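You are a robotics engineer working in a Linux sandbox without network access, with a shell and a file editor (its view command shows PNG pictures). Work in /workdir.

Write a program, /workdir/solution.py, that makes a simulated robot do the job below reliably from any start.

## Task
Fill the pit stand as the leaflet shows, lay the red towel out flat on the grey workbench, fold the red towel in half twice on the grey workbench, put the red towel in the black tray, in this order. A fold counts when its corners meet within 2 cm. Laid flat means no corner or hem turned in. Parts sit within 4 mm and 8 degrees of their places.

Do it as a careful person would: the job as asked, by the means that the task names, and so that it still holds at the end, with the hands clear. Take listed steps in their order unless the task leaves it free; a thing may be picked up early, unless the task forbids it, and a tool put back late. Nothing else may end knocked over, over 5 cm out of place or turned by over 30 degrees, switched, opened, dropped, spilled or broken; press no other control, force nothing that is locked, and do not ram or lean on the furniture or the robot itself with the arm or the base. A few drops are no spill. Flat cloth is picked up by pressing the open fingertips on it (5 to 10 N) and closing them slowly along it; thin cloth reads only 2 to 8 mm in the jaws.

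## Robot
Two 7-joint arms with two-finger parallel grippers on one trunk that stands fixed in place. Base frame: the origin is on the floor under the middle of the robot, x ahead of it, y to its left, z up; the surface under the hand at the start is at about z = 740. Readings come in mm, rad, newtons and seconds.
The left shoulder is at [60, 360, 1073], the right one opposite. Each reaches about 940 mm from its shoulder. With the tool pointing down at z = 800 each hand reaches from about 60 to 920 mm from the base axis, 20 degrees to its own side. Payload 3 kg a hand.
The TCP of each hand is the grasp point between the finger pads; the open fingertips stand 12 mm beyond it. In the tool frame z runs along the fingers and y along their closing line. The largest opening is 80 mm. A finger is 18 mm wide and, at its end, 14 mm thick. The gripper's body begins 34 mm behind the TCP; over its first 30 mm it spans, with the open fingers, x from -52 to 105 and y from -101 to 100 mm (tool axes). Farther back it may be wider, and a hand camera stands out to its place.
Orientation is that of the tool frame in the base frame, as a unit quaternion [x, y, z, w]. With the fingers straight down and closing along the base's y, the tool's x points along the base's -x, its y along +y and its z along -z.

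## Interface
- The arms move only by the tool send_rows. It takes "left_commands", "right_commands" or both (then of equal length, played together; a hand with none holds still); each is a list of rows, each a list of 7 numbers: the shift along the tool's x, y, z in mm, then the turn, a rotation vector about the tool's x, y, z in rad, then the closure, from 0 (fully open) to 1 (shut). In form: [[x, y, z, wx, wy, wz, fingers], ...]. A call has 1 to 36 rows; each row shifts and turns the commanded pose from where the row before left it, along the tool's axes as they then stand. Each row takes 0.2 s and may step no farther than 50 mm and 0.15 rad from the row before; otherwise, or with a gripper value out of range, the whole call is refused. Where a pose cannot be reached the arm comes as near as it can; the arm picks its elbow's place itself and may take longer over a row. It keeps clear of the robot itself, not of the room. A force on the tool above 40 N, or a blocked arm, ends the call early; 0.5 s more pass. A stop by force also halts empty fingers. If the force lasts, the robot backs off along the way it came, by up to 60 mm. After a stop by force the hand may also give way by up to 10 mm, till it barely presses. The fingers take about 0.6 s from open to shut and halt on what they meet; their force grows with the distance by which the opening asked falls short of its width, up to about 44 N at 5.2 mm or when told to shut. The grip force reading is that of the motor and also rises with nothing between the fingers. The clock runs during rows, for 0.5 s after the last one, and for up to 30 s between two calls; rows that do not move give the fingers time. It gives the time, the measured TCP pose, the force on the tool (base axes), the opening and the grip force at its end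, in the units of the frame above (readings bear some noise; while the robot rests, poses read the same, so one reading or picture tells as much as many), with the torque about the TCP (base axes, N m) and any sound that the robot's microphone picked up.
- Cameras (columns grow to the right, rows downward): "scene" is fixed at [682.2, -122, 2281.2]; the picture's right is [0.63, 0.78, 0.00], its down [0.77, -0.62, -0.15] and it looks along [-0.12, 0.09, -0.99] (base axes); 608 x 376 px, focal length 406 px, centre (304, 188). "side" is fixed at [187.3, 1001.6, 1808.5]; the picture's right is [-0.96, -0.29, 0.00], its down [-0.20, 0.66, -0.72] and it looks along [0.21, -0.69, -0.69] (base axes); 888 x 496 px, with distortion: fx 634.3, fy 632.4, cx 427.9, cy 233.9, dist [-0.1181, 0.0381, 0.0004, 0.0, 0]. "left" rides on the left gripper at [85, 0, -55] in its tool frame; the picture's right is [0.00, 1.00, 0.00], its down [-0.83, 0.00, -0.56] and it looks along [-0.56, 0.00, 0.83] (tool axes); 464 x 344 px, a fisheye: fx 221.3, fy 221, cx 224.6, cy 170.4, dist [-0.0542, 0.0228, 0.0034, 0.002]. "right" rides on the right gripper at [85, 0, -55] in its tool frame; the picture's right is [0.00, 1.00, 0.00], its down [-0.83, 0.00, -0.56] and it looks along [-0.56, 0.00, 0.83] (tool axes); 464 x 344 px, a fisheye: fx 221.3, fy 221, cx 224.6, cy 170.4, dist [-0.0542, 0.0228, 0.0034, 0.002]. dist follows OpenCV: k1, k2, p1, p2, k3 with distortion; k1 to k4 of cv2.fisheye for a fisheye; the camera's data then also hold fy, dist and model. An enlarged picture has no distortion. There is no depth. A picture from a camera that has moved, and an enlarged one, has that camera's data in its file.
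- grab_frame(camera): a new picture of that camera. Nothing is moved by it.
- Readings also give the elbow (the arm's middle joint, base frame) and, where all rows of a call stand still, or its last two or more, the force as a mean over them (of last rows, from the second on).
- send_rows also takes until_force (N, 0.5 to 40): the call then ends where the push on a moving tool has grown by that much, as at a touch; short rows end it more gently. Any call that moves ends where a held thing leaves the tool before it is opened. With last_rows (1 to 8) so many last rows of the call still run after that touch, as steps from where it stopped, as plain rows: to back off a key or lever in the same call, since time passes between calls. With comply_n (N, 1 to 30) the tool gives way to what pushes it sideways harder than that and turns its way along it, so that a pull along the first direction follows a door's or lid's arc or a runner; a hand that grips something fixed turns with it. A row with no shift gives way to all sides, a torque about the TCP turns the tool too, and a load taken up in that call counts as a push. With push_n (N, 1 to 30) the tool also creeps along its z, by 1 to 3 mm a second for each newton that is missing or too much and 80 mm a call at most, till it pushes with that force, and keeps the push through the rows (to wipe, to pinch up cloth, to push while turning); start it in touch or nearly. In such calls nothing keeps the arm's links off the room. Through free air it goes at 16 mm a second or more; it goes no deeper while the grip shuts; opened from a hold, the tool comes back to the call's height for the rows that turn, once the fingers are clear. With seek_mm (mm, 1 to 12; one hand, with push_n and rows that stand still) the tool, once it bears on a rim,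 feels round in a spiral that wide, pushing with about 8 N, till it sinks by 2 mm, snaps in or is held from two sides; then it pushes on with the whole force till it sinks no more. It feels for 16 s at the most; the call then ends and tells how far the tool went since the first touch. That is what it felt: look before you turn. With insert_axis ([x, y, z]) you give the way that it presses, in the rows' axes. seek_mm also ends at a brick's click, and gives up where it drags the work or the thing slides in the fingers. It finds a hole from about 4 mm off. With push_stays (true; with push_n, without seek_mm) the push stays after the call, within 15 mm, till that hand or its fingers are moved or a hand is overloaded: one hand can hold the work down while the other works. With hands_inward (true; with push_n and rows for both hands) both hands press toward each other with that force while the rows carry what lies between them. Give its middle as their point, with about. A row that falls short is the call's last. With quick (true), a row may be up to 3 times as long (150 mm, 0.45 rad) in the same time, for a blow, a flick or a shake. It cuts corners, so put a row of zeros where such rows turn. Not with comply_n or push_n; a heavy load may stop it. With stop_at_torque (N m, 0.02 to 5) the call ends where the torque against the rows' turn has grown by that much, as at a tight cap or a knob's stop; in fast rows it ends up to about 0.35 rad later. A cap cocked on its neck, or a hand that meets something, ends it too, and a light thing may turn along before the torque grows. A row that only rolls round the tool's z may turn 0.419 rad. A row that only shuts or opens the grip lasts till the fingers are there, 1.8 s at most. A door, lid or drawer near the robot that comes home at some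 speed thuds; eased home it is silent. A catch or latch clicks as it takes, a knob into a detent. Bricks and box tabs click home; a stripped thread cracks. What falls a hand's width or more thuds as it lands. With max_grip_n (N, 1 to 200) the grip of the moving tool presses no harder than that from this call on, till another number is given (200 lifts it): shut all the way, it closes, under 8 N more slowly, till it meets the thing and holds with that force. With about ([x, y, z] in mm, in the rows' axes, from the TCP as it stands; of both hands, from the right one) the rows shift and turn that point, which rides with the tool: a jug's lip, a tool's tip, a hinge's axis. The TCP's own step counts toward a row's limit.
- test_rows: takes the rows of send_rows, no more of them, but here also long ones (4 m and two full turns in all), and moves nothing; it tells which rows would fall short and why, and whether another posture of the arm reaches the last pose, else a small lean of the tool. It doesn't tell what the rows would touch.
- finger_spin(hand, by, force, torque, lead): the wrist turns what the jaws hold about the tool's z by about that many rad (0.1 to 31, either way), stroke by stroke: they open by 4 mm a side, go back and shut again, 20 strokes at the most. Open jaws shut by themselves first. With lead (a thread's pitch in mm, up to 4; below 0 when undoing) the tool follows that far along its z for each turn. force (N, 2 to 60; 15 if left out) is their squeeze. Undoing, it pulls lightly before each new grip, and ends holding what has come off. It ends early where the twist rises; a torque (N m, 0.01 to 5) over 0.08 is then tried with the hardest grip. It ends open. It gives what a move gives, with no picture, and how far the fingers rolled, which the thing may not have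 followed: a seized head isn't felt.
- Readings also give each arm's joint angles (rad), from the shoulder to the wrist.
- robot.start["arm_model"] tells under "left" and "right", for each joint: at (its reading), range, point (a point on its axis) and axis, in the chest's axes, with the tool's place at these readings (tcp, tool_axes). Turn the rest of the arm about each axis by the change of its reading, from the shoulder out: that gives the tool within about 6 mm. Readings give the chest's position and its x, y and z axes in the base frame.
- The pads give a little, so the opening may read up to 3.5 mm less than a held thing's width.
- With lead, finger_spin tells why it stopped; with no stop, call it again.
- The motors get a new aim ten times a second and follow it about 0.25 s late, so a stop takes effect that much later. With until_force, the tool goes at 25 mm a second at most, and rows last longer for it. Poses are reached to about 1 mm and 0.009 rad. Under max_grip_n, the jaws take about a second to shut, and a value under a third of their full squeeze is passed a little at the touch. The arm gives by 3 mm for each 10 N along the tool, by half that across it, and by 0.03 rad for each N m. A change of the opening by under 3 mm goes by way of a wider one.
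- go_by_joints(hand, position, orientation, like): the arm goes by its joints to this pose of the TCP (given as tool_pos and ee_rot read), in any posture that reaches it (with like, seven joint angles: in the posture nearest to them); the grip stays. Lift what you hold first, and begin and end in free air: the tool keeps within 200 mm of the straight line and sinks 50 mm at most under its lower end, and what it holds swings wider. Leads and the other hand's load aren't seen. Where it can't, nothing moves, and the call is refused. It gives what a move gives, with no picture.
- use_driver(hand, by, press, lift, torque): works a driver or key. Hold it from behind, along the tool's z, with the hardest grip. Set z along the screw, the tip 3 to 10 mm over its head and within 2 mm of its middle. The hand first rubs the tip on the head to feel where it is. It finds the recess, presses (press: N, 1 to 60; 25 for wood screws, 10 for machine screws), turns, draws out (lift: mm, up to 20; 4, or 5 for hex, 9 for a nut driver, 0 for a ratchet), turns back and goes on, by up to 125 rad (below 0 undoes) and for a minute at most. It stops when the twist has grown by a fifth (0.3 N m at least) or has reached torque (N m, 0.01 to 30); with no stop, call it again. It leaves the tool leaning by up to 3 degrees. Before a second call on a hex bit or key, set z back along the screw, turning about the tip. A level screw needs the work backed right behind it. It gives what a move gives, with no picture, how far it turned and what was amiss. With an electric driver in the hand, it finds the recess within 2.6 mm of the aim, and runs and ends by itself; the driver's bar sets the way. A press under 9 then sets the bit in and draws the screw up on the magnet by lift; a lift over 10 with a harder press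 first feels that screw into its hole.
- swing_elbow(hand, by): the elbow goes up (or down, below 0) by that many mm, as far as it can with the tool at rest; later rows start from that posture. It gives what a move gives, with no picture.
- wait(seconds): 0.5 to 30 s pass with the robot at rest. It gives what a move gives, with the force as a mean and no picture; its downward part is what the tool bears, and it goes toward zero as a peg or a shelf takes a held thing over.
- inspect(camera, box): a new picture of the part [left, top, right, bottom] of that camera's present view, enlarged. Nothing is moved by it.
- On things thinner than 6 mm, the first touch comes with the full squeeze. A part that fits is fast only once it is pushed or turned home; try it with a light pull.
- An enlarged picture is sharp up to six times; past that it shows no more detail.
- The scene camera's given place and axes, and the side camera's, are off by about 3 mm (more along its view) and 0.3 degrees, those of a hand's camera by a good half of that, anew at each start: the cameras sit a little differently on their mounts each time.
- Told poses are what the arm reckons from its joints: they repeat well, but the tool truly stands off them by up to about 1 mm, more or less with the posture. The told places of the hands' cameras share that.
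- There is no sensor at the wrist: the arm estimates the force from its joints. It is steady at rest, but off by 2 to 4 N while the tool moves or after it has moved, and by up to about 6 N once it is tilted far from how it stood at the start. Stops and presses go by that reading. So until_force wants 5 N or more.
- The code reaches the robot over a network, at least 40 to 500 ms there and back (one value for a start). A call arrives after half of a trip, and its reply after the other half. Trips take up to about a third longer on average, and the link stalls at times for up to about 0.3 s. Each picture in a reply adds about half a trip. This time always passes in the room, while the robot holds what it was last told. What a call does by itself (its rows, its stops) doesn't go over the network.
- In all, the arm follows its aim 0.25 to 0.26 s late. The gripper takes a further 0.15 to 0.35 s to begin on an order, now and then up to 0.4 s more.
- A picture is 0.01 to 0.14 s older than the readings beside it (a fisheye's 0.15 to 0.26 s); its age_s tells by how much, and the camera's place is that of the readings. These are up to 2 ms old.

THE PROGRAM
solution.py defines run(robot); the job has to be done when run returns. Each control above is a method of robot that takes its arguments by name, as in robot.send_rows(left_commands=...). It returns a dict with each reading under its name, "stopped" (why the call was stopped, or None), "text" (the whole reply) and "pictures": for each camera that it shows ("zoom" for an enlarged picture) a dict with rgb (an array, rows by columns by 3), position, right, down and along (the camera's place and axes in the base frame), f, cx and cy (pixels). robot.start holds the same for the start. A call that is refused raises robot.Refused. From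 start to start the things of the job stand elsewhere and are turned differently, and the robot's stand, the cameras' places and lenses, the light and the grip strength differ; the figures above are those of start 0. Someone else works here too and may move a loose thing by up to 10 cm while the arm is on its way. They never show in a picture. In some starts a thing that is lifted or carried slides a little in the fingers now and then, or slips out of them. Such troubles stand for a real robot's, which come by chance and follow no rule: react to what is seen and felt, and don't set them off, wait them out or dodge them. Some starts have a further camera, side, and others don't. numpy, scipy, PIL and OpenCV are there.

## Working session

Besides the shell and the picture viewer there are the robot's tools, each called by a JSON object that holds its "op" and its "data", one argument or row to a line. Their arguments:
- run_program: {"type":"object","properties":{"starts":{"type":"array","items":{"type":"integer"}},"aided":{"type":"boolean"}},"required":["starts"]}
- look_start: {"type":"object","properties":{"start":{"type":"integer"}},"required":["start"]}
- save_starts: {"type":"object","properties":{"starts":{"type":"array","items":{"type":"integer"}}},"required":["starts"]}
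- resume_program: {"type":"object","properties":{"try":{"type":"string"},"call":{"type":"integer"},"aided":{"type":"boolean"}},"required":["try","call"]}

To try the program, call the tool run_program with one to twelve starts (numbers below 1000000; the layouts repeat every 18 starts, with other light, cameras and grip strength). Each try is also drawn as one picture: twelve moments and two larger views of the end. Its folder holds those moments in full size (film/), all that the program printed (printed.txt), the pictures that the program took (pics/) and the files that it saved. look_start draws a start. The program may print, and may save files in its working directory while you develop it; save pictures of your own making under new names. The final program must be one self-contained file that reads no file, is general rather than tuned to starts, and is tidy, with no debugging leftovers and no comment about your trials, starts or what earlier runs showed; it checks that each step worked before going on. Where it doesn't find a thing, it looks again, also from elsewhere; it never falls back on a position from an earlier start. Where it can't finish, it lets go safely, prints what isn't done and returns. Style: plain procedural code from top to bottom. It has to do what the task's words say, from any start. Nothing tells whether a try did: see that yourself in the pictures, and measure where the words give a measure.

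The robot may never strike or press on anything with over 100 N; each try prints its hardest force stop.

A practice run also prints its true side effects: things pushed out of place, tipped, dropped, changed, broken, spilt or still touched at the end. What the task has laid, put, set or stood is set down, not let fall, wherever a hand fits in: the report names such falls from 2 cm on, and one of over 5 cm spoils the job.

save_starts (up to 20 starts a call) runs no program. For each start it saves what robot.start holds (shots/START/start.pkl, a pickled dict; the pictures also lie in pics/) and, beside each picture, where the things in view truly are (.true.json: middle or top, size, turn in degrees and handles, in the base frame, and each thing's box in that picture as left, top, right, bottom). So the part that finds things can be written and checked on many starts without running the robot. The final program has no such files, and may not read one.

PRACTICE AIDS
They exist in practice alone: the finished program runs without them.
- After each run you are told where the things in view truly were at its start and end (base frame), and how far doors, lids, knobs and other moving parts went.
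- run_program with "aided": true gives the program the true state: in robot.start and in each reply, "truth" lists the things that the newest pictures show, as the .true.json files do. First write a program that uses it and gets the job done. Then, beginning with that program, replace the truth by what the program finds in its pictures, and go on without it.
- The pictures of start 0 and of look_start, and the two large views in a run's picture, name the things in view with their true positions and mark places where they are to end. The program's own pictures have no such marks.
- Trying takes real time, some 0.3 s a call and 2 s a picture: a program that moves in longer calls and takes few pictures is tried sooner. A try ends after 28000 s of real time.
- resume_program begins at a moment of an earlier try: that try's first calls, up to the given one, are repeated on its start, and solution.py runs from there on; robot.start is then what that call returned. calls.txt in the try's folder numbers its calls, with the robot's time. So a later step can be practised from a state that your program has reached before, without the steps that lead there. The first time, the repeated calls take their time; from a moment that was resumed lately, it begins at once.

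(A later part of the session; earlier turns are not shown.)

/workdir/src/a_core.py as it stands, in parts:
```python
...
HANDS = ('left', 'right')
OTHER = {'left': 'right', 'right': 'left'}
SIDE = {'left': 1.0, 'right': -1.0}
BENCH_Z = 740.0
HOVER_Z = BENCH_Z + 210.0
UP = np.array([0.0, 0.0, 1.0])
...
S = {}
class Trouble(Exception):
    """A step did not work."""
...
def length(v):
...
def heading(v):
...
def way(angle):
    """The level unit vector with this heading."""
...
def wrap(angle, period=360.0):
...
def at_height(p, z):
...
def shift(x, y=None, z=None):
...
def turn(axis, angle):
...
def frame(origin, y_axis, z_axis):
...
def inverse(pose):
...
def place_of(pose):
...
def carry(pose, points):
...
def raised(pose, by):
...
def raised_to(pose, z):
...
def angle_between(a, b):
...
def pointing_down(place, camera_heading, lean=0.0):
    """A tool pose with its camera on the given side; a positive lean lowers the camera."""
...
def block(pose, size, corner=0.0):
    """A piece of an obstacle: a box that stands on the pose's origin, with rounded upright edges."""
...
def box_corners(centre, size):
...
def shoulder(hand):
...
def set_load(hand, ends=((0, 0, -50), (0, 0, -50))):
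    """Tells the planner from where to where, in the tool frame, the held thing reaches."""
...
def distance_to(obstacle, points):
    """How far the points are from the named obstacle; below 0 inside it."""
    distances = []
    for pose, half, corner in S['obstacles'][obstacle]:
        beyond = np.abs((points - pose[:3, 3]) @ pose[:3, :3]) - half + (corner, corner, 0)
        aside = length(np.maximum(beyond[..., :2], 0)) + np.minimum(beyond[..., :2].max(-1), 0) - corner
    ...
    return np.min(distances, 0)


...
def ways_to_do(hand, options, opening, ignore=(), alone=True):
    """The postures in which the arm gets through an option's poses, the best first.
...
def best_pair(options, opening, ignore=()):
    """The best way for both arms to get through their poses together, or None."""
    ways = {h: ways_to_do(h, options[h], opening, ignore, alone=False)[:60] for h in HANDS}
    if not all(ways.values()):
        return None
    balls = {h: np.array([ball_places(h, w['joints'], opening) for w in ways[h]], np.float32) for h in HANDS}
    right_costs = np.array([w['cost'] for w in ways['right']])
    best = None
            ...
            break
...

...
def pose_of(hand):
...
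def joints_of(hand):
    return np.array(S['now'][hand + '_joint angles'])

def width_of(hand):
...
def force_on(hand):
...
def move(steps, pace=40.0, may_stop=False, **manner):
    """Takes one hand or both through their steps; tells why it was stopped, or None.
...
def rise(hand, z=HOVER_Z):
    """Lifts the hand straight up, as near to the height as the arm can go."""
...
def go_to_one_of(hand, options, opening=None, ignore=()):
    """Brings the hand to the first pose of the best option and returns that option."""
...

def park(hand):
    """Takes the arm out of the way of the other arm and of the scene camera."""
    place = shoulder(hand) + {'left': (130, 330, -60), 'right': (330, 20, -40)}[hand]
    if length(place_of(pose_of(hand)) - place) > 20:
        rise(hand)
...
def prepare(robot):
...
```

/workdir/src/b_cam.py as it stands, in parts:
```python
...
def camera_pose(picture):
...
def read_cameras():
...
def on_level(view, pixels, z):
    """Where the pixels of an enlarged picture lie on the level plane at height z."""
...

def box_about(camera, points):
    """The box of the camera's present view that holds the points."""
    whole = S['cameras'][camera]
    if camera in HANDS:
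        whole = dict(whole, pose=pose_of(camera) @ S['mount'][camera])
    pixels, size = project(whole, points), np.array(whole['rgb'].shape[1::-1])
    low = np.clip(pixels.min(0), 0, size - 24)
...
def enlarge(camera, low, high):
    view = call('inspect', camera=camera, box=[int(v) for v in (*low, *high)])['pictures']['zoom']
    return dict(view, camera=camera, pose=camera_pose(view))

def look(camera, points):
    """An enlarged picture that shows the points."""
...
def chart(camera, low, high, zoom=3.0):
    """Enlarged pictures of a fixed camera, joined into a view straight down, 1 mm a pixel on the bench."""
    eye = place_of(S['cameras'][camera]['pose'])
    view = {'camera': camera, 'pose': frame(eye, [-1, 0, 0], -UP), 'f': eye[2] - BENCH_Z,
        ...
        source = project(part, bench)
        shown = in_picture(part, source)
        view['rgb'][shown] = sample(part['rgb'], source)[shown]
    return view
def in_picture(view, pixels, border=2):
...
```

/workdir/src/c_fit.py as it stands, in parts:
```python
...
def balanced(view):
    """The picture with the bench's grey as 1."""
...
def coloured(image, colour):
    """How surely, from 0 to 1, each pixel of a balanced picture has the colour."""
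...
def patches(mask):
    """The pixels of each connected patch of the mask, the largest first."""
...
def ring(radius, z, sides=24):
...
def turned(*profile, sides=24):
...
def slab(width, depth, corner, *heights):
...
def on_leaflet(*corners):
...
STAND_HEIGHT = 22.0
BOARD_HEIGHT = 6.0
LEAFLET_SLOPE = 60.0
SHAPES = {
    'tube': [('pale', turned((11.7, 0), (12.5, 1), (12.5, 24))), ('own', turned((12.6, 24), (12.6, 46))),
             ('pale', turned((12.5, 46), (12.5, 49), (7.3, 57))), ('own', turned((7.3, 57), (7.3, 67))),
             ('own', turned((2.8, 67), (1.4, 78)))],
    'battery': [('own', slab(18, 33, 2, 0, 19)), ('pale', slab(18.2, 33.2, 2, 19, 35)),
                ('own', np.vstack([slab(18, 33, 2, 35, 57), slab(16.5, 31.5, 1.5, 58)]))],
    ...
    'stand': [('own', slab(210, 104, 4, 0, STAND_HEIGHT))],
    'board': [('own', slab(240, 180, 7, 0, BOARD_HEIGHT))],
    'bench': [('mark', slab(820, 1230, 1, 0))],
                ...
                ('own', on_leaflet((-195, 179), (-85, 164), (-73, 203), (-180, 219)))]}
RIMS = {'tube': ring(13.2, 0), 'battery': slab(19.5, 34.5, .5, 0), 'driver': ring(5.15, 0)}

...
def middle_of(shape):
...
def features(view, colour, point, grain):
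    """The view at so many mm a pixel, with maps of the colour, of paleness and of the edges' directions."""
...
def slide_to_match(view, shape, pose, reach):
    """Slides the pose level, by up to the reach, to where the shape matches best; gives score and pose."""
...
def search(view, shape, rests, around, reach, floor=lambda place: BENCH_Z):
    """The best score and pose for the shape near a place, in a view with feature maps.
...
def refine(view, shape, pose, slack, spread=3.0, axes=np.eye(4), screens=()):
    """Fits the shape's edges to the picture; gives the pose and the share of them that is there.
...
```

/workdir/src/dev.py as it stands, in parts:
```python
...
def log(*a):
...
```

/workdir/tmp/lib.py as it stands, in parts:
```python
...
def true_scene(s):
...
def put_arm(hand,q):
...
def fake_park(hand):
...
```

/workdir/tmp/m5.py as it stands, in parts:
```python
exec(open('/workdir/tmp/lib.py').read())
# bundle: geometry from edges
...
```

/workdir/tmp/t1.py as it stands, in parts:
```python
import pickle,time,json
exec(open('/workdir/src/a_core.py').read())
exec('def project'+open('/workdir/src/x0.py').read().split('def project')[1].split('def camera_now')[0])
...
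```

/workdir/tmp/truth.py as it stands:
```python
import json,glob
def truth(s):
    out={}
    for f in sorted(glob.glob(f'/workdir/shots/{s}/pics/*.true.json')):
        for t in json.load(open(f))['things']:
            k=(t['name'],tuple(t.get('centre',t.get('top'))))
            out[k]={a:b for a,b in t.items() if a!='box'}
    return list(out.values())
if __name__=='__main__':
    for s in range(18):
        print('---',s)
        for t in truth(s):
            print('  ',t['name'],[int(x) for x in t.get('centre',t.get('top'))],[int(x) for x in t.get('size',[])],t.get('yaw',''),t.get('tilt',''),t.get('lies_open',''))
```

View /workdir/tmp/a.png

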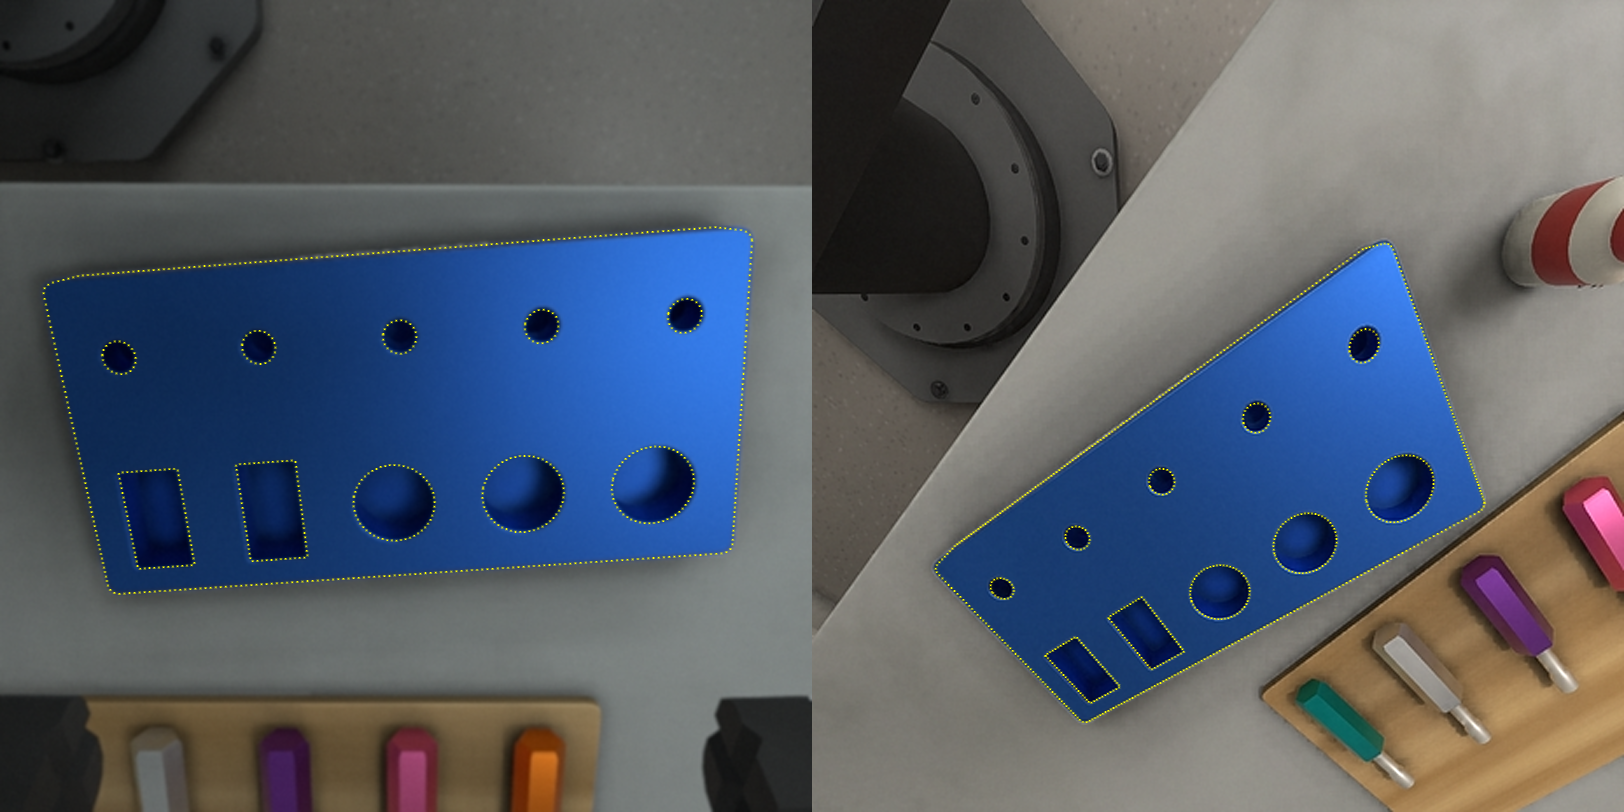

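```bash
cd /workdir && python3 - <<'E'
s=open('src/c_fit.py').read()
a=s.index("    'tube': [('pale'"); b=s.index("    'board': [")
s=s[:a]+'''    'tube': [('pale', turned((11.7, 0), (12.5, 1), (12.5, 23))), ('own', turned((12.6, 23), (12.6, 44.5))),
             ('pale', turned((12.5, 44.5), (12.5, 48.5), (7.4, 55.5))), ('own', turned((7.4, 55.5), (7.4, 66))),
             ('own', turned((2.8, 66), (1.4, 78)))],
    'battery': [('own', np.vstack([slab(16, 31, 1.5, 0), slab(18, 33, 2.4, 1.2, 20)])),
                ('pale', slab(18.2, 33.2, 2.4, 20, 36)),
                ('own', np.vstack([slab(18, 33, 2.4, 36, 56.8), slab(16, 31, 1.5, 58)]))],
    'driver': [('pale', turned((4.4, 0), (4.4, 11))), ('pale', turned((3.5, 11), (3.5, 34))),
               ('own', turned((6.1, 34), (9.5, 38), (9.5, 90), (8.2, 92), sides=6))],
    'stand': [('own', slab(209.4, 103.2, 4, 3, STAND_HEIGHT))],
'''+s[b:]
s=s.replace("RIMS = {'tube': ring(13.2, 0), 'battery': slab(19.5, 34.5, .5, 0), 'driver': ring(5.15, 0)}","RIMS = {'tube': ring(13.2, 0), 'battery': slab(19.2, 34.2, .5, 0), 'driver': ring(5.1, 0)}")
open('src/c_fit.py','w').write(s)

s=open('src/b_cam.py').read()
s=s.replace('''def box_about(camera, points):
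    """The box of the camera's present view that holds the points."""
    whole = S['cameras'][camera]
    if camera in HANDS:
        whole = dict(whole, pose=pose_of(camera) @ S['mount'][camera])
''','''def present_view(camera):
    if camera in HANDS:
        return dict(S['cameras'][camera], pose=pose_of(camera) @ S['mount'][camera])
    return dict(S['cameras'][camera], pose=shift(S['drift'][camera]) @ S['cameras'][camera]['pose'])


def box_about(camera, points):
    """The box of the camera's present view that holds the points."""
    whole = present_view(camera)
''').replace("pose=camera_pose(view))","pose=shift(S['drift'][camera]) @ camera_pose(view))").replace("eye = place_of(S['cameras'][camera]['pose'])","eye = place_of(present_view(camera)['pose'])")
s=s.replace("Enlarged pictures of a fixed camera, joined","Enlarged pictures, joined").replace("""for h in HANDS}


def project""","""for h in HANDS}
    S['drift'] = {name: np.zeros(3) for name in pictures}


def project""").replace("        shown = in_picture(part, source)\n","        shown = in_picture(part, source) & (carry(inverse(part['pose']), bench)[..., 2] > 50)\n")
open('src/b_cam.py','w').write(s)

s=open('src/a_core.py').read()
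s=s.replace('''def park(hand):
    """Takes the arm out of the way of the other arm and of the scene camera."""
    place = shoulder(hand) + {'left': (130, 330, -60), 'right': (330, 20, -40)}[hand]
''','''def park(hand, off_the_bench=False):
    """Takes the arm out of the way of the other arm, or out of the view of the whole bench."""
    right_side = (70, 345, -90) if off_the_bench else (330, 20, -40)
    place = shoulder(hand) + ((130, 330, -60) if hand == 'left' else right_side)
''')
open('src/a_core.py','w').write(s)
E
cat > src/d_scene.py <<'E'
# ---------------------------------------------------------------- what is where

# The parts in the order of the leaflet's steps, each with its hole as the leaflet shows it from above.
LEAFLET = [('red', 'tube', -77.7, 26.6), ('yellow', 'tube', -35.8, 26.6), ('green', 'tube', 6.1, 26.6),
           ('black', 'battery', 46, 26.6), ('black', 'battery', 83.9, 26.6),
           ('purple', 'driver', -85.8, -27.1), ('orange', 'driver', -42.9, -27.1), ('teal', 'driver', 0, -27.1),
           ('pink', 'driver', 42.9, -27.1), ('silver', 'driver', 85.8, -27.1)]
HOLE_DEPTH = 18.0
BENCH_SIZE = np.array([820.0, 1230.0])
WHOLE_BENCH = (220, -720), (1120, 740)
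LARGE_THINGS = {'stand': 'blue', 'board': 'wood', 'tray': 'black', 'leaflet': 'blue'}
# The boxes that the arms keep clear of. Those of the bench are the walls beside and behind it.
BULK = {'tube': [(np.eye(4), (25, 25, 53), 12.5), (np.eye(4), (15, 15, 67), 7.5), (np.eye(4), (5, 5, 78), 2.5)],
        'battery': [(np.eye(4), (18, 33, 58))], 'driver': [(np.eye(4), (19, 19, 92), 9.5)],
        'stand': [(np.eye(4), (210, 104, STAND_HEIGHT))], 'board': [(shift(0, 0, -40), (240, 180, 1))],
        'tray': [(np.eye(4), (220, 210, 30))],
        'leaflet': [(turn([1, 0, 0], LEAFLET_SLOPE - 90) @ shift(0, 45, 0), (445, 110, 320)),
                    (shift(0, 110, 0), (440, 200, 20))],
        'bench': [(shift(0, -720, -700), (3000, 220, 3000)), (shift(515, 0, -700), (220, 3000, 3000))]}
ON_BACK, ON_SIDE = turn([1, 0, 0], 90), turn([0, 1, 0], 90)
RESTS = {'tube': [(np.eye(4), [0]), (raised(ON_BACK, 12.5), range(0, 360, 10))],
         'battery': [(np.eye(4), range(0, 180, 10)), (raised(ON_BACK, 16.5), range(0, 360, 10)),
                     (raised(ON_SIDE, 9), range(0, 360, 10))],
         'driver': [(raised(ON_BACK, 8.25), range(0, 360, 6))],
         'stand': [(np.eye(4), range(0, 360, 4))], 'board': [(np.eye(4), range(0, 180, 4))],
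         'tray': [(np.eye(4), range(0, 180, 4))], 'leaflet': [(np.eye(4), range(-150, -28, 4))],
         'bench': [(np.eye(4), np.arange(-6, 6, 0.25))]}
SURE_SCORE = {'tube': 0.57, 'battery': 0.62, 'driver': 0.64}
ON_THE_LEVEL = np.array([10, 10, 0, 0, 0, .3])


def list_parts():
    S['poses'], S['held'] = {}, {}
    S['parts'] = [{'name': f'{colour} {kind} for hole {number}', 'colour': colour, 'kind': kind, 'seated': False,
                   'hole': shift(x, y, STAND_HEIGHT)} for number, (colour, kind, x, y) in enumerate(LEAFLET, 1)]


def seat_of(part, stand=None):
    """The pose of the part when it sits in its hole."""
    return raised((S['poses']['stand'] if stand is None else stand) @ part['hole'], -HOLE_DEPTH)


def stand_shape():
    return SHAPES['stand'] + [('mark', carry(p['hole'], RIMS[p['kind']])) for p in S['parts'] if not p['seated']]


def centre_of(part):
    return carry(S['poses'][part['name']], middle_of(SHAPES[part['kind']]))


def solid_of(kind, pose):
    return carry(pose, np.vstack([corners for _, corners in SHAPES[kind]]))


def known_solids(but=None):
    return [solid_of(p['kind'], S['poses'][p['name']]) for p in S['parts'] if p is not but and p['name'] in S['poses']]


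def note(name, kind, pose):
    """Keeps where a thing is, also as an obstacle."""
    S['poses'][name] = pose
    S['obstacles'][name] = [block(pose @ foot, *form) for foot, *form in BULK[kind]]
    for part in S['parts']:
        if kind == 'stand' and part['seated']:
            note(part['name'], part['kind'], seat_of(part))


def note_heap(name, view, pixels, height):
    """Keeps a heap of cloth as an obstacle, made of the largest circles that fit into its patch of a chart."""
    mask = np.zeros(view['rgb'].shape[:2], np.uint8)
    mask[tuple(pixels.T[::-1])] = 1
    depth = ndimage.distance_transform_edt(ndimage.binary_fill_holes(ndimage.binary_closing(mask, iterations=8)))
    S['obstacles'][name] = []
    while depth.max() > 8 and len(S['obstacles'][name]) < 12:
        _, radius, _, pixel = cv2.minMaxLoc(depth)
        size = 2 * radius, 2 * radius, min(height, radius + 12)
        S['obstacles'][name].append(block(shift(on_level(view, pixel, BENCH_Z)), size, radius))
        cv2.circle(depth, pixel, int(radius * 0.9), 0, -1)


def forget(name):
    S['poses'].pop(name, None)
    S['obstacles'].pop(name, None)


def level_distance(name, places):
    """How far the places are from the ground that a thing stands on."""
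    heights = {pose[2, 3] for pose, _, _ in S['obstacles'][name]}
    return np.min([distance_to(name, places * (1, 1, 0) + z * UP) for z in heights], 0)


def bench_margin(places):
    """How far inside the bench's edge the places are."""
    return (BENCH_SIZE / 2 - np.abs(carry(inverse(S['poses']['bench']), places)[..., :2])).min(-1)


def free_room(places, ignore=()):
    """How far the places on the bench are from its edge and from all that is on it."""
    return np.min([bench_margin(places)] + [level_distance(n, places) for n in S['obstacles'] if n not in ignore], 0)


def floor_at(place):
    """The height of what a loose part rests on at this place."""
    for name, height in (('stand', STAND_HEIGHT), ('board', BOARD_HEIGHT), ('tray', 4.0)):
        if name in S['obstacles'] and level_distance(name, place) < 5:
            return BENCH_Z + height
    return BENCH_Z


def middle_place(view):
    return on_level(view, np.array(view['rgb'].shape[1::-1]) / 2, BENCH_Z + 20)


def blank(view, points):
    """Rules out what lies within the points' outline in a view with feature maps."""
    if carry(inverse(view['pose']), points)[:, 2].min() > 20:
        hull = cv2.convexHull(np.round(project(view, points)).astype(np.int32))
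        cv2.fillConvexPoly(view['maps'], hull, (0, 0, 0, 0))


def likely_places(view, blur, height, count, background=1.0):
    """The places where a patch, some four times the blur across, stands out most by the colour sought."""
    own = view['maps'][..., 0].copy()
    relief = cv2.GaussianBlur(own, (0, 0), blur) - background * cv2.GaussianBlur(own, (0, 0), 2.5 * blur)
    peaks = np.argwhere((relief == ndimage.maximum_filter(relief, 6 * blur)) & (relief > 0.04))
    peaks = peaks[np.argsort(-relief[tuple(peaks.T)])[:count]]
    return list(on_level(view, peaks[:, ::-1], BENCH_Z + height))


def find_bench(view):
    maps = features(view, 'pale', middle_place(view), 3.0)
    score, pose = search(maps, SHAPES['bench'], RESTS['bench'], middle_place(view), 160)
    return pose if score > 0.15 else None


def find_large(view, kind):
    """The pose of the stand, the board, the tray or the leaflet in the view, or None."""
    shape = stand_shape() if kind == 'stand' else SHAPES[kind]
    maps = features(view, LARGE_THINGS[kind], middle_place(view), 3.0)
    if kind == 'leaflet' and 'stand' in S['poses']:
        blank(maps, solid_of('stand', S['poses']['stand']))
    found = [search(maps, shape, RESTS[kind], place, 200 if kind == 'leaflet' else 90)
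             for place in likely_places(maps, 12, middle_of(shape)[2], 2, 0.5)]
    score, pose = max(found, key=lambda entry: entry[0], default=(0, None))
    return refine(view, shape, pose, ON_THE_LEVEL, 4.0)[0] if score > 0.48 else None


def find_part(view, part, near=None, reach=25.0, lenience=0.0):
    """The pose of a loose part near a place, or anywhere on a chart; None if it is not seen."""
    shape, maps = SHAPES[part['kind']], features(view, part['colour'], middle_place(view), 1.1)
    blank(maps, solid_of('leaflet', S['poses']['leaflet'] @ shift(on_leaflet((0, 45))[0])))
    for twin in S['parts']:
        if twin is not part and twin['colour'] == part['colour'] and twin['name'] in S['poses']:
            blank(maps, solid_of(twin['kind'], S['poses'][twin['name']]))
    places = [near]
    if near is None:
        pixels = np.dstack(np.meshgrid(*map(np.arange, maps['maps'].shape[1::-1])))
        maps['maps'] *= (bench_margin(on_level(maps, pixels, BENCH_Z + 30)) > -25)[..., None]
        by_edges = part['colour'] == 'silver'
        places, reach = ([middle_place(view)], 600) if by_edges else (likely_places(maps, 7, 25, 8), reach)
    found = [search(maps, shape, RESTS[part['kind']], place, reach, floor_at) for place in places]
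    score, pose = max(found, key=lambda entry: entry[0], default=(0, None))
    S['score'] = score
    if score < SURE_SCORE[part['kind']] - lenience:
        return None
    return refine(view, shape, pose, ON_THE_LEVEL)[0]


def charts(zoom=3.0, area=WHOLE_BENCH):
    """Charts of the bench, one after the other: from the fixed cameras, then from the hands held over it."""
    for camera in S['fixed']:
        yield chart(camera, *area, zoom)
    for hand, aside in (('left', -180), ('left', 40), ('right', 150)):
        try:
            park(OTHER[hand])
            rise(hand)
            lookout = pointing_down(shoulder(hand) + (440, aside, 70), 0, -30)
            go_to_one_of(hand, [{'poses': [lookout @ turn(UP, spin)], 'cost': abs(spin) / 30} for spin in (-60, -30, 30, 60)])
        except Trouble:
            continue
        yield chart(hand, *area, 2.0)


def survey():
    """Finds all that is not known: the large things and the loose parts."""
    park('left')
    park('right', off_the_bench='bench' not in S['poses'])
    for view in charts():
        for kind in ['bench', *LARGE_THINGS]:
            if kind not in S['poses']:
                pose = find_bench(view) if kind == 'bench' else find_large(view, kind)
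                if pose is not None:
                    note(kind, kind, pose)
                    S['seen by'][kind] = view['camera']
        heaps = patches(coloured(balanced(view), 'orange') > 0.3)
        if 'shirt' not in S['obstacles'] and heaps and len(heaps[0]) > 6000:
            note_heap('shirt', view, heaps[0], 70)
            S['seen by']['shirt'] = view['camera']
        heaps = patches(coloured(balanced(view), 'red') > 0.3)
        if 'towel' not in S['obstacles'] and heaps and len(heaps[0]) > 6000:
            note_heap('towel', view, heaps[0], 60)
            S['seen by']['towel'] = view['camera']
        if 'bench' not in S['poses'] or 'leaflet' not in S['poses']:
            continue
        for part in S['parts']:
            pose = None if part['name'] in S['poses'] else find_part(view, part)
            if pose is not None:
                note(part['name'], part['kind'], pose)
                S['seen by'][part['name']] = view['camera']
        if all(name in S['poses'] for name in [*LARGE_THINGS, *(p['name'] for p in S['parts'])]):
            return


def correct_drift(camera, drift):
    """Shifts a fixed camera, and all that it has found, by what it was seen to be off."""
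    if camera in HANDS or length(drift) > 25:
        return
    S['drift'][camera] = S['drift'][camera] + drift
    for name in S['obstacles']:
        if S['seen by'].get(name) == camera:
            S['obstacles'][name] = [(shift(drift) @ pose, *form) for pose, *form in S['obstacles'][name]]
            if name in S['poses']:
                S['poses'][name] = shift(drift) @ S['poses'][name]


E
sed -i "s/    S\['poses'\], S\['held'\] = {}, {}/    S['poses'], S['held'], S['seen by'] = {}, {}, {}/" src/d_scene.py
cat > src/e_stand.py <<'E'
# ---------------------------------------------------------------- holding parts

# How far above its foot a part is gripped: from its top end, and from its side.
END_GRIP = {'tube': 47.0, 'battery': 45.0, 'driver': 80.0}
SIDE_GRIP = {'tube': 14.0, 'battery': 13.0, 'driver': 47.0}
# The turn about its axis after which a part looks the same.
SAME_AFTER = {'tube': 15, 'battery': 180, 'driver': 60}
LIFT = 125.0
PLAY = 13.0


def thickness(part, held):
    """How wide the part is between the fingers, given its pose in the tool frame."""
    return float(np.ptp(solid_of(part['kind'], held)[:, 1]))


def fingers_of(hand):
    finger = np.array([(x * wide, y, z) for x in (-1, 1) for z, wide, thick in ((12, 9.5, 14), (-34, 11, 26))
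                       for y in (width_of(hand) / 2, width_of(hand) / 2 + thick)])
    return [carry(pose_of(hand), finger * (1, side, 1)) for side in (-1, 1)]


def hold(hand, part, pose):
    """Keeps that the hand holds the part, which is now in this pose."""
    held = inverse(pose_of(hand)) @ pose
    S['held'][hand] = part, held
    set_load(hand, carry(held, [(0, 0, 10), 2 * middle_of(SHAPES[part['kind']]) - 10 * UP]))
    forget(part['name'])


def check_hold(hand):
    part, held = S['held'][hand]
    if not thickness(part, held) - 9 < width_of(hand) < thickness(part, held) + 5:
        raise Trouble(f'the {part["name"]} is not in the {hand} hand')


def let_go(hand, by=PLAY):
    move({hand: [width_of(hand) + by]}, may_stop=True)
    S['held'].pop(hand, None)
    set_load(hand)


def find_in_hand(hand, view):
    """The pose of the held part, which may have slid or swung in the fingers, as the hand's camera sees it."""
    part, held = S['held'][hand]
    shape, tool = SHAPES[part['kind']], pose_of(hand)
    overhead = frame([0, 0, 0], [-1, 0, 0], -UP)
    to_overhead = overhead @ inverse(view['pose'])
    maps = dict(features(view, part['colour'], place_of(tool), 0.9), pose=overhead)
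    tries = [slide_to_match(maps, shape, to_overhead @ tool @ turn([0, 1, 0], swing) @ held @ shift(0, 0, slid), 6)
             for swing in range(-32, 33, 8) for slid in range(-18, 13, 6)]
    starts = [tool @ held] + [inverse(to_overhead) @ pose for _, pose in sorted(tries, key=lambda t: -t[0])[:3]]
    fits = [refine(view, shape, start, IN_THE_FINGERS[part['kind']], 2.5, tool, fingers_of(hand)) for start in starts]
    pose, share = max(fits, key=lambda fit: fit[1])
    S['score'] = [round(f[1], 2) for f in fits]
    if share < 0.45:
        raise Trouble(f'the {part["name"]} is not seen in the {hand} hand')
    hold(hand, part, pose)
    return pose


IN_THE_FINGERS = {'tube': np.array([6, 6, 6, .01, .2, .002]), 'battery': np.array([6, 6, 6, .01, .2, .05]),
                  'driver': np.array([6, 6, 6, .03, .2, .01])}


def look_at_held(hand):
    check_hold(hand)
    part, held = S['held'][hand]
    solid = solid_of(part['kind'], pose_of(hand) @ held)
    return find_in_hand(hand, look(hand, np.vstack([solid + 15 * axis for axis in np.vstack([np.eye(3), -np.eye(3)])])))


def lower_to_touch(hand, pose, force=6.0):
    """Goes slowly to the pose; tells whether the hand met something on the way."""
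    return bool(move({hand: [pose]}, pace=4.0, may_stop=True, until_force=force))


# ---------------------------------------------------------------- picking up and putting down

def end_grips(part):
    """The ways to hold a part from its top end, each with the least cost of seating it so."""
    kind = part['kind']
    spins = {'tube': range(0, 360, 15), 'battery': range(0, 360, 90), 'driver': range(0, 360, 60)}[kind]
    grips = [{'grip': pointing_down([0, 0, END_GRIP[kind]], spin, lean), 'spin': spin, 'lean': lean, 'cost': 0}
             for spin in spins for lean in (0, -12, 12, -24, -34)]
    costs = {}
    for hand in HANDS:
        for seating in ways_with(hand, part, grips, seat_of(part), 7.0, alone=False):
            costs.setdefault((hand, seating['spin'] % SAME_AFTER[kind], seating['lean']), seating['cost'])
    return {hand: [dict(g, cost=costs[key] + abs(g['lean']) / 8) for g in grips
                   for key in [(hand, g['spin'] % SAME_AFTER[kind], g['lean'])] if key in costs] for hand in HANDS}


def side_grips(part, pose, camera_ends=(180,)):
    """The ways to take a lying part from above; at 180 the camera is on the side of its foot."""
    place = carry(pose, [0, 0, SIDE_GRIP[part['kind']]])
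    floor = solid_of(part['kind'], pose)[:, 2].min()
    return [{'grip': inverse(pose) @ pointing_down(at_height(place, max(place[2], floor + 13.5 + abs(lean) / 9)),
                                                   heading(pose[:3, 2]) + end, lean), 'cost': abs(lean) / 4}
            for end in camera_ends for lean in (0, -12, 12, -25)]


def ways_with(hand, part, grips, pose, play=PLAY, ignore=(), alone=True):
    """The ways to come down on the part in this pose with one of the grips, the best first."""
    ways = []
    widths = [round(thickness(part, inverse(g['grip'])) / 2) * 2 for g in grips]
    for width in set(widths):
        options = [dict(g, poses=[raised(pose @ g['grip'], LIFT), pose @ g['grip']])
                   for g, w in zip(grips, widths) if w == width]
        ways += ways_to_do(hand, options, width + play, (part['name'], *ignore), alone)
    return sorted(ways, key=lambda w: w['cost'])


def ways_to_pick(hand, part, grips):
    """Prefers grips that keep off the shirt and let the camera see the part."""
    pose, options = S['poses'][part['name']], []
    for grip in grips:
        tool = pose @ grip['grip']
        sight = np.linspace(centre_of(part), place_of(raised(tool, LIFT) @ S['mount'][hand]), 20)[1:]
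        clear = min(distance_to(name, sight).min() for name in S['obstacles'] if name != part['name'])
        options.append(dict(grip, cost=grip['cost'] + np.clip(20 - clear, 0, 30) / 6))
    return (ways_with(hand, part, options, pose, alone=False)
            or [dict(w, cost=w['cost'] + 8, snug=True)
                for w in ways_with(hand, part, options, pose, 6.0, ['shirt', 'towel'], alone=False)])


def look_at_part(hand, part):
    """Finds the part anew from close by; tells how far it is from where it was thought to be."""
    before, centre = S['poses'][part['name']], centre_of(part)
    pose = find_part(look(hand, box_corners(centre, (110, 110, 70))), part, centre, lenience=0.1)
    if pose is None:
        pose = find_part(chart(hand, (centre[:2] - 220).astype(int), (centre[:2] + 220).astype(int), 1.6), part)
    if pose is None:
        forget(part['name'])
        raise Trouble(f'the {part["name"]} is no longer where it was')
    if pose[2, 2] > 0.9 and before[2, 2] > 0.9:
        spun = heading(pose[:3, 0]) - heading(before[:3, 0])
        pose = pose @ turn(UP, (wrap(spun, 180) if part['kind'] == 'battery' else 0) - spun)
    note(part['name'], part['kind'], pose)
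    return length(solid_of(part['kind'], pose) - solid_of(part['kind'], before)).max()


def pick(hand, part, way_in):
    """Takes the part up; False, with nothing touched, if it lies otherwise than was planned for."""
    park(OTHER[hand])
    rise(hand)
    travel(hand, way_in['joints'][0])
    if look_at_part(hand, part) > 9:
        return False
    pose = S['poses'][part['name']]
    tool, width = pose @ way_in['grip'], thickness(part, inverse(way_in['grip']))
    S['opening'][hand] = width + (7.0 if way_in.get('snug') else PLAY)
    move({hand: [raised(tool, LIFT - 20), raised_to(tool, solid_of(part['kind'], pose)[:, 2].max() + 24)]}, pace=20.0)
    lower_to_touch(hand, tool, 8.0)
    if pose_of(hand)[2, 3] > tool[2, 3] + 4:
        raise Trouble(f'the hand met something on its way down to the {part["name"]}')
    move({hand: [0.0]})
    hold(hand, part, pose)
    check_hold(hand)
    move({hand: [raised(tool, 15), raised(tool, LIFT)]}, pace=25.0)
    check_hold(hand)
    return True


def shared_place(ignore=()):
    """The place on the bench that is most free and well within the reach of both hands."""
    places = np.array([(x, y, BENCH_Z) for x in range(380, 621, 15) for y in range(-150, 181, 15)])
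    far = np.max([length((places - shoulder(hand))[:, :2]) for hand in HANDS], 0)
    return places[np.argmax(np.minimum(free_room(places, ignore), 110) - 0.25 * np.abs(far - 580))]


def put_down(hand):
    """Sets the held part down on a free place: upright if it is held so, else with its foot toward the right arm."""
    park(OTHER[hand])
    rise(hand)
    part, held = S['held'][hand]
    place, axis = shared_place(), held[:3, 2]
    endwise = abs(axis[2]) > 0.7
    lean = -45 if endwise and part['kind'] == 'driver' else wrap(np.degrees(np.arctan2(-axis[0], -axis[2])), 90)
    options = []
    for camera in range(0, 360, 20):
        tool = pointing_down(place, camera, lean)
        solid = solid_of(part['kind'], tool @ held)
        tool = shift(place - at_height((solid.min(0) + solid.max(0)) / 2, solid[:, 2].min())) @ tool
        askew = wrap(heading((tool @ held)[:3, 2]) - heading(place - shoulder('right')))
        options.append({'poses': [raised(tool, LIFT), tool], 'cost': 0 if endwise else abs(askew) / 60})
    tool = go_to_one_of(hand, options, width_of(hand) + PLAY)['poses'][-1]
    check_hold(hand)
    move({hand: [raised(tool, 25)]}, pace=25.0)
    lower_to_touch(hand, raised(tool, -4))
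    pose = pose_of(hand) @ held
    let_go(hand)
    move({hand: [raised(tool, LIFT)]}, pace=25.0)
    rest = max((rest for rest, _ in RESTS[part['kind']]), key=lambda rest: abs(rest[2, :3] @ pose[2, :3]))
    along = 0 if rest[2, 2] > 0.9 else 2
    note(part['name'], part['kind'], shift(at_height(place_of(pose), BENCH_Z))
         @ turn(UP, heading(pose[:3, along]) - heading(rest[:3, along])) @ rest)


def hand_over(giver, grips):
    """Passes the part, held by its side, to the other hand, which takes it by its top end with one of the grips."""
    taker = OTHER[giver]
    part, held = S['held'][giver]
    place, plans = at_height(shared_place(), BENCH_Z + 165), []
    for bearing, lean in itertools.product((0, -20, 20), (45, 55)):
        tool = pointing_down(place, SIDE[giver] * 90 + bearing, lean)
        takes = [dict(g, poses=[tool @ held @ shift(0, 0, 55) @ g['grip']] + 2 * [tool @ held @ g['grip']])
                 for g in grips]
        gives = [{'poses': [tool, tool, tool @ shift(0, 0, -70)], 'cost': 0}]
        plans.append(best_pair({giver: gives, taker: takes}, 45.0))
    if not any(plans):
        raise Trouble(f'there is no way to pass the {part["name"]} from hand to hand')
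    plan = min(filter(None, plans), key=lambda p: p['cost'])
    travel(giver, plan[giver]['joints'][0])
    travel(taker, plan[taker]['joints'][0])
    tool = pose_of(giver)
    held = inverse(tool) @ look_at_held(giver)
    pose = tool @ shift(0, -carry(held, [0, 0, SIDE_GRIP[part['kind']]])[1], 0) @ held
    take = pose @ plan[taker]['grip']
    if length(place_of(take - tool)) < 26 or angle_between(take, pose_of(taker)) > 14:
        raise Trouble(f'the {part["name"]} has slid too far in the fingers')
    S['opening'][taker] = thickness(part, inverse(plan[taker]['grip'])) + PLAY + 3
    move({taker: [pose @ shift(0, 0, 50) @ plan[taker]['grip'], S['opening'][taker]]})
    lower_to_touch(taker, take, 8.0)
    if length(place_of(pose_of(taker) - take)) > 4:
        raise Trouble('the hands met')
    move({taker: [0.0]})
    hold(taker, part, pose)
    check_hold(taker)
    let_go(giver, PLAY + 5)
    move({giver: [tool @ shift(0, 0, -70)]}, pace=25.0)
    check_hold(taker)


def take_by_its_top(part):
    """Gets the part into a hand so that it can be seated; tells which hand, or None after a step toward that."""
    pose, grips = S['poses'][part['name']], end_grips(part)
    plans = []
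    for hand, dislike in (('left', 0), ('right', 3)):
        if grips[hand] and pose[2, 2] > 0.9:
            plans += [(w['cost'] + dislike, hand, w, hand) for w in ways_to_pick(hand, part, grips[hand])[:1]]
        elif grips[hand]:
            dislike += min(g['cost'] for g in grips[hand])
            plans += [(w['cost'] + dislike, OTHER[hand], w, hand)
                      for w in ways_to_pick(OTHER[hand], part, side_grips(part, pose))[:1]]
    if not plans:
        any_grip = side_grips(part, pose, (0, 180)) if pose[2, 2] < 0.9 else [
            {'grip': pointing_down([0, 0, END_GRIP[part['kind']]], spin, lean), 'cost': abs(lean) / 8}
            for spin in range(0, 360, 30 if part['kind'] == 'tube' else 90) for lean in (0, -15, 15, -30, -42)]
        plans = [(w['cost'], hand, w, None) for hand in HANDS for w in ways_to_pick(hand, part, any_grip)[:1]]
    if not plans:
        raise Trouble(f'no hand can get at the {part["name"]}')
    _, picker, way_in, seater = min(plans, key=lambda plan: plan[0])
    S['plan'] = [(round(c, 1), a, b, w.get('spin'), w.get('lean'), w.get('snug')) for c, a, w, b in plans]
    if not pick(picker, part, way_in):
        return None
    look_at_held(picker)
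    if seater is None:
        put_down(picker)
    elif seater != picker:
        hand_over(picker, grips[seater])
    return seater


# ---------------------------------------------------------------- seating parts

def held_screens(hand):
    if hand not in S['held']:
        return fingers_of(hand)
    part, held = S['held'][hand]
    return fingers_of(hand) + [carry(pose_of(hand) @ held, corners) for _, corners in SHAPES[part['kind']]]


def fit_stand(hand, view, pose, slack, spread):
    moved = pose @ inverse(S['poses']['stand'])
    seated = [solid_of(p['kind'], moved @ seat_of(p)) for p in S['parts'] if p['seated']]
    return refine(view, stand_shape(), pose, slack, spread, screens=held_screens(hand) + seated)


def look_at_stand(hand):
    """Finds the stand anew from the hand; tells how far it is from where it was thought to be."""
    before = S['poses']['stand']
    view = look(hand, box_corners(place_of(before), (240, 240, 20)))
    pose = find_large(view, 'stand')
    if pose is None:
        view = chart(hand, (before[:2, 3] - 250).astype(int), (before[:2, 3] + 250).astype(int), 1.2)
        pose = find_large(view, 'stand')
    if pose is None:
        raise Trouble('the stand is not seen')
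    pose = min(pose, pose @ turn(UP, 180), key=lambda p: angle_between(p, before))
    pose, _ = fit_stand(hand, view, pose, ON_THE_LEVEL, 3.0)
    note('stand', 'stand', pose)
    return length(solid_of('stand', pose) - solid_of('stand', before)).max()


def line_up(hand, gap):
    """Brings the foot of the held part over its hole, by pictures that show both; gives the tool's seated pose."""
    part, stand = S['held'][hand][0], S['poses']['stand']
    for attempt in range(5):
        check_hold(hand)
        tool, rim = pose_of(hand), raised(seat_of(part), HOLE_DEPTH)
        view = look(hand, np.vstack([solid_of(part['kind'], tool @ S['held'][hand][1]),
                                     carry(rim, ring(52, 0))]))
        pose = find_in_hand(hand, view)
        stand, share = fit_stand(hand, view, stand, np.array([6, 6, 6, 0, 0, .05]), 2.5)
        if share < 0.5:
            raise Trouble('the stand is not seen under the part')
        seat = seat_of(part, stand)
        spin = heading(pose[:3, 0]) - heading(seat[:3, 0])
        seat = seat @ turn(UP, spin - (0 if part['kind'] == 'tube' else wrap(spin, SAME_AFTER[part['kind']])))
        over = raised(seat, HOLE_DEPTH + gap)
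        off = place_of(over - pose)
        log('line_up', off.round(2).tolist(), 'ang %.1f' % angle_between(over, pose), 'share %.2f' % share, S['score'], 'stand', place_of(stand), 'held', place_of(S['held'][hand][1]), S['held'][hand][1][:3,2]*57.3)
        if length(off[:2]) < 0.3 + 0.1 * attempt and abs(off[2]) < 6 and angle_between(over, pose) < 1.2 + 0.3 * attempt:
            return shift(off * (1, 1, 0)) @ raised(tool, seat[2, 3] - pose[2, 3])
        move({hand: [over @ inverse(pose) @ tool]}, pace=10.0)
    raise Trouble(f'the {part["name"]} does not stay over its hole')


def insert(hand):
    """Sets the held part down in its hole and lets go of it."""
    park(OTHER[hand])
    part = S['held'][hand][0]
    for _ in range(4):
        held = S['held'][hand][1]
        grips = [{'grip': turn(UP, spin) @ inverse(held), 'cost': 0} for spin in range(0, 360, SAME_AFTER[part['kind']])]
        ways = ways_with(hand, part, grips, seat_of(part), 3.0)
        if not ways:
            raise Trouble(f'the {part["name"]} cannot be seated as it is held')
        travel(hand, ways[0]['joints'][0])
        look_at_held(hand)
        if look_at_stand(hand) < 12 and angle_between(held, S['held'][hand][1]) < 6:
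            break
    else:
        raise Trouble('the stand does not keep still')
    seated = seat_of(part) @ ways[0]['grip'] @ held @ inverse(S['held'][hand][1])
    move({hand: [raised(seated, LIFT - 15), raised(seated, HOLE_DEPTH + 8)]}, pace=20.0)
    for attempt in range(4):
        seated = line_up(hand, 4.0)
        move({hand: [raised(seated, HOLE_DEPTH + 3), raised(seated, -4)]}, pace=3.0, may_stop=True, until_force=6.0)
        log('inserted', pose_of(hand)[2, 3] - seated[2, 3], force_on(hand), width_of(hand))
        if attempt and pose_of(hand)[2, 3] > seated[2, 3] + 4:
            move({hand: 4 * [0.0]}, may_stop=True, push_n=8.0, seek_mm=3.0, insert_axis=(-pose_of(hand)[2, :3]).tolist())
        if pose_of(hand)[2, 3] < seated[2, 3] + 4:
            break
        move({hand: [raised_to(pose_of(hand), seated[2, 3] + HOLE_DEPTH + 6)]}, pace=8.0)
    else:
        raise Trouble(f'the {part["name"]} does not go into its hole')
    look(hand, np.vstack([solid_of(part['kind'], seat_of(part)), carry(seat_of(part), ring(52, HOLE_DEPTH))]))
    let_go(hand, 8.0)
    part['seated'] = True
    note(part['name'], part['kind'], seat_of(part))
    move({hand: [raised(pose_of(hand), 30), raised(pose_of(hand), LIFT)]}, pace=20.0)


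def free_hands():
    """Draws both hands back and sets down what they still hold."""
    for hand in HANDS:
        if hand in S['held'] and width_of(hand) < 6:
            let_go(hand, 30.0)
    if length(place_of(pose_of('left') - pose_of('right'))) < 120:
        empty = 'left' if 'right' in S['held'] else 'right'
        let_go(empty)
        move({empty: [pose_of(empty) @ shift(0, 0, -70)]}, may_stop=True)
    for hand in HANDS:
        rise(hand)
    for hand in list(S['held']):
        put_down(hand)


def seat_part(part):
    """Tries, a few times, to get the part into its hole."""
    troubles = 0
    for _ in range(14):
        try:
            log('PART', part['name'])
            if troubles:
                free_hands()
            if part['name'] not in S['poses']:
                survey()
            if part['name'] not in S['poses']:
                raise Trouble(f'the {part["name"]} is not seen')
            hand = take_by_its_top(part)
            if hand:
                insert(hand)
                return
        except Trouble as trouble:
            log('TROUBLE', trouble)
            troubles += 1
            if troubles > 5:
                raise
    raise Trouble(f'the {part["name"]} could not be taken')


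def fill_stand():
    park('right')
    over = at_height(place_of(S['poses']['stand']), HOVER_Z - 20)
    go_to_one_of('left', [{'poses': [pointing_down(over, camera, lean)], 'cost': abs(lean) / 10}
                          for camera in range(0, 360, 45) for lean in (0, -15, -30)])
    before, camera = place_of(S['poses']['stand']), S['seen by'].pop('stand')
    look_at_stand('left')
    correct_drift(camera, place_of(S['poses']['stand']) - before)
    for part in S['parts']:
        seat_part(part)


E
cat >> src/dev.py <<'E'
import traceback
def _wrap(name,after):
    f=globals()[name]
    def g(*a,**k):
        r=f(*a,**k); after(r,*a,**k); return r
    globals()[name]=g
_wrap('find_part',lambda r,v,p,*a,**k: log('find',p['name'],v['camera'],'%.2f'%S['score'],None if r is None else (carry(r,middle_of(SHAPES[p['kind']])),r[:3,2])))
_pick=pick
def pick(*a): log('plan',S['plan']); return _pick(*a)
_wrap('look_at_held',lambda r,h: log('held',h,S['score'],'w %.1f'%width_of(h),place_of(S['held'][h][1]),S['held'][h][1][:3,2]*57.3))
E
cat > src/x1.py <<'E'
def run(robot):
    prepare(robot); read_cameras(); list_parts()
    pickle.dump(robot.start,open('start.pkl','wb'))
    try:
        survey(); fill_stand()
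    except Exception as e: log(traceback.format_exc()); print(repr(e))
E
./mk a_core b_cam c_fit d_scene e_stand dev x1
echo "load('e_stand'); log=lambda *a:None" >> tmp/lib.py
cat > tmp/f2.py <<'E'
exec(open('/workdir/tmp/lib.py').read())
def pick(hand,part,w):
    put_arm(hand,w['joints'][-1]); hold(hand,part,S['poses'][part['name']]); put_arm(hand,w['joints'][0]); return True
look_at_held=lambda h:None
class Done(Exception): pass
def travel(h,q): raise Done()
_bp=best_pair
def best_pair(*a):
    r=_bp(*a); S['ho'].append(r and round(r['cost'])); return r
def put_down(h):
    part,_=S['held'][h]; p=shared_place(); S['ho']=[p[:2].tolist(),round(free_room(p))]
for s in map(int,sys.argv[1:]):
    true_scene(s); o='%2d'%s; t0=time.time()
    for p in S['parts']:
        fake_park('right'); fake_park('left'); S['ho']=[]
        try: take_by_its_top(p)
        except Done: pass
        except Trouble as e: o+=' !!'+str(e)
        c=min(S['plan'],key=lambda x:x[0]); o+=' |%.0f %s>%s'%(c[0],c[1][0],str(c[2])[0])+(' %s/%s'%c[3:5] if c[3] is not None else '')+(' S' if c[5] else '')
        if S['ho']: o+=' '+(str(min([x for x in S['ho'] if x] or [0])) if c[2] else str(S['ho'][1]))
        p['seated']=True; note(p['name'],p['kind'],seat_of(p)); S['held'].clear(); set_load('left'); set_load('right')
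        for h in HANDS: put_arm(h,S['robot'].start[h+'_joint angles'])
    print(o,'%.0fs'%(time.time()-t0),flush=True)
E
export OMP_NUM_THREADS=1; time (python3 tmp/f2.py 0 1 2 3 4 5 6 7 8 > tmp/o1 & python3 tmp/f2.py 9 10 11 12 13 14 15 16 17 > tmp/o2; wait; cat tmp/o1 tmp/o2)
```

```text
 0 |4 l>l 0/0 |4 l>l 285/0 |4 l>l 330/0 |5 l>l 0/-12 |5 l>l 180/0 |8 r>l 8 |8 l>r 6 |7 r>l 8 |6 l>r 6 |5 r>l 8 22s
 1 |4 l>l 240/0 |4 l>l 75/0 |4 l>l 0/0 |5 l>l 180/-12 |4 l>l 0/0 |5 r>l 6 |11 l>r 8 |6 r>l 7 |10 l>r 8 |4 r>l 7 22s
 2 |4 l>l 180/0 |4 l>l 255/0 |4 l>l 165/0 |5 l>l 0/-12 |4 l>l 180/0 |13 l>r 10 |11 l>r 7 |6 r>l 7 |7 l>r 6 |7 l>r 6 19s
 3 |6 l>l 285/-12 |7 l>l 135/12 |7 l>l 225/12 |9 l>l 180/-34 |6 r>r 0/0 |13 l>r 9 |10 l>r 7 |8 l>r 6 |6 l>r 6 |7 l>r 6 18s
 4 |4 l>l 45/0 |4 l>l 165/0 |4 l>l 180/0 |6 l>l 180/-12 |5 l>l 0/0 |7 r>l 8 |8 l>r 6 |7 r>l 8 |7 l>r 6 |5 r>l 8 21s
 5 |6 l>l 330/-12 |7 r>r 270/0 |7 l>l 135/-12 |7 l>l 0/-12 |5 l>l 180/0 |8 l>r 6 |8 l>r 6 |8 l>r 6 |7 l>r 6 |7 l>r 6 20s
 6 |5 l>l 0/0 |6 l>l 255/0 |6 l>l 0/0 |7 l>l 0/12 |6 l>l 0/0 |8 r>l 8 |11 l>r 8 |9 l>r 7 |9 l>r 6 |6 l>r 6 19s
 7 |4 l>l 0/0 |4 l>l 195/0 |4 l>l 0/0 |5 l>l 0/-12 |5 l>l 0/0 |8 r>l 8 |8 l>r 6 |7 r>l 8 |7 l>r 6 |7 r>l 10 22s
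 8 |4 l>l 270/0 |4 l>l 300/0 |4 l>l 30/0 |5 l>l 180/-12 |5 l>l 180/0 |4 l>N 122 |3 l>N 122 |9 r>l 6 |11 l>r 8 |7 l>r 7 14s
 9 |5 l>l 105/0 |5 l>l 75/0 |6 l>l 120/0 |9 r>r 180/12 |1 l>N 153 |11 l>r 6 |8 l>r 6 |11 l>r 8 |10 l>r 8 |9 r>l 10 22s
10 |6 l>l 30/0 |6 l>l 0/0 |6 l>l 0/0 |6 l>l 180/-12 |5 l>l 180/0 |8 l>r 6 |8 l>r 6 |8 l>r 6 |7 l>r 6 |7 l>r 6 21s
11 |4 l>l 330/0 |4 l>l 0/0 |4 l>l 0/0 |5 l>l 180/-12 |4 l>l 0/0 |12 l>r 8 |11 l>r 8 |7 r>l 8 |10 l>r 8 |7 r>l 7 22s
12 |4 l>l 0/0 |4 l>l 75/0 |4 l>l 75/0 |5 l>l 180/12 !!there is no way to pass the black battery for hole 5 from hand to hand |9 r>l 0 |8 l>r 6 |8 l>r 6 |6 r>l 6 |10 l>r 8 |15 l>r 11 21s
13 |5 l>l 225/0 |5 l>l 255/0 |4 l>l 105/0 |6 l>l 0/-12 |6 l>l 180/0 |11 l>r 8 |11 l>r 8 |8 l>r 6 |10 l>r 8 |9 r>l 10 23s
14 |9 l>l 165/-34 |5 l>l 150/0 |5 l>l 330/0 |6 l>l 0/-12 |5 l>l 0/0 |14 l>r 9 |12 l>r 8 |11 l>r 8 |10 l>r 8 |10 l>r 8 21s
15 |6 l>l 180/0 |4 l>l 225/0 !!no hand can get at the green tube for hole 3 |4 l>l 225/0 |5 l>l 180/-12 |5 l>l 0/-12 |9 r>l 9 |7 r>l 8 |6 r>l 7 |4 r>l 7 |7 r>l 10 21s
16 |4 l>l 330/0 |4 l>l 0/0 |4 l>l 45/0 |11 l>r 8 |1 l>N 120 |8 r>l 8 |8 l>r 6 |7 r>l 8 |7 l>r 6 |5 r>l 8 23s
17 |5 l>l 165/0 |5 l>l 165/0 |6 r>r 45/0 |9 r>r 180/12 |7 r>r 0/0 |5 r>l 6 |6 r>l 7 |6 r>l 7 |5 r>l 8 |6 r>l 8 21s
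real	3m14.014s
user	6m2.572s
sys	0m3.810s
```

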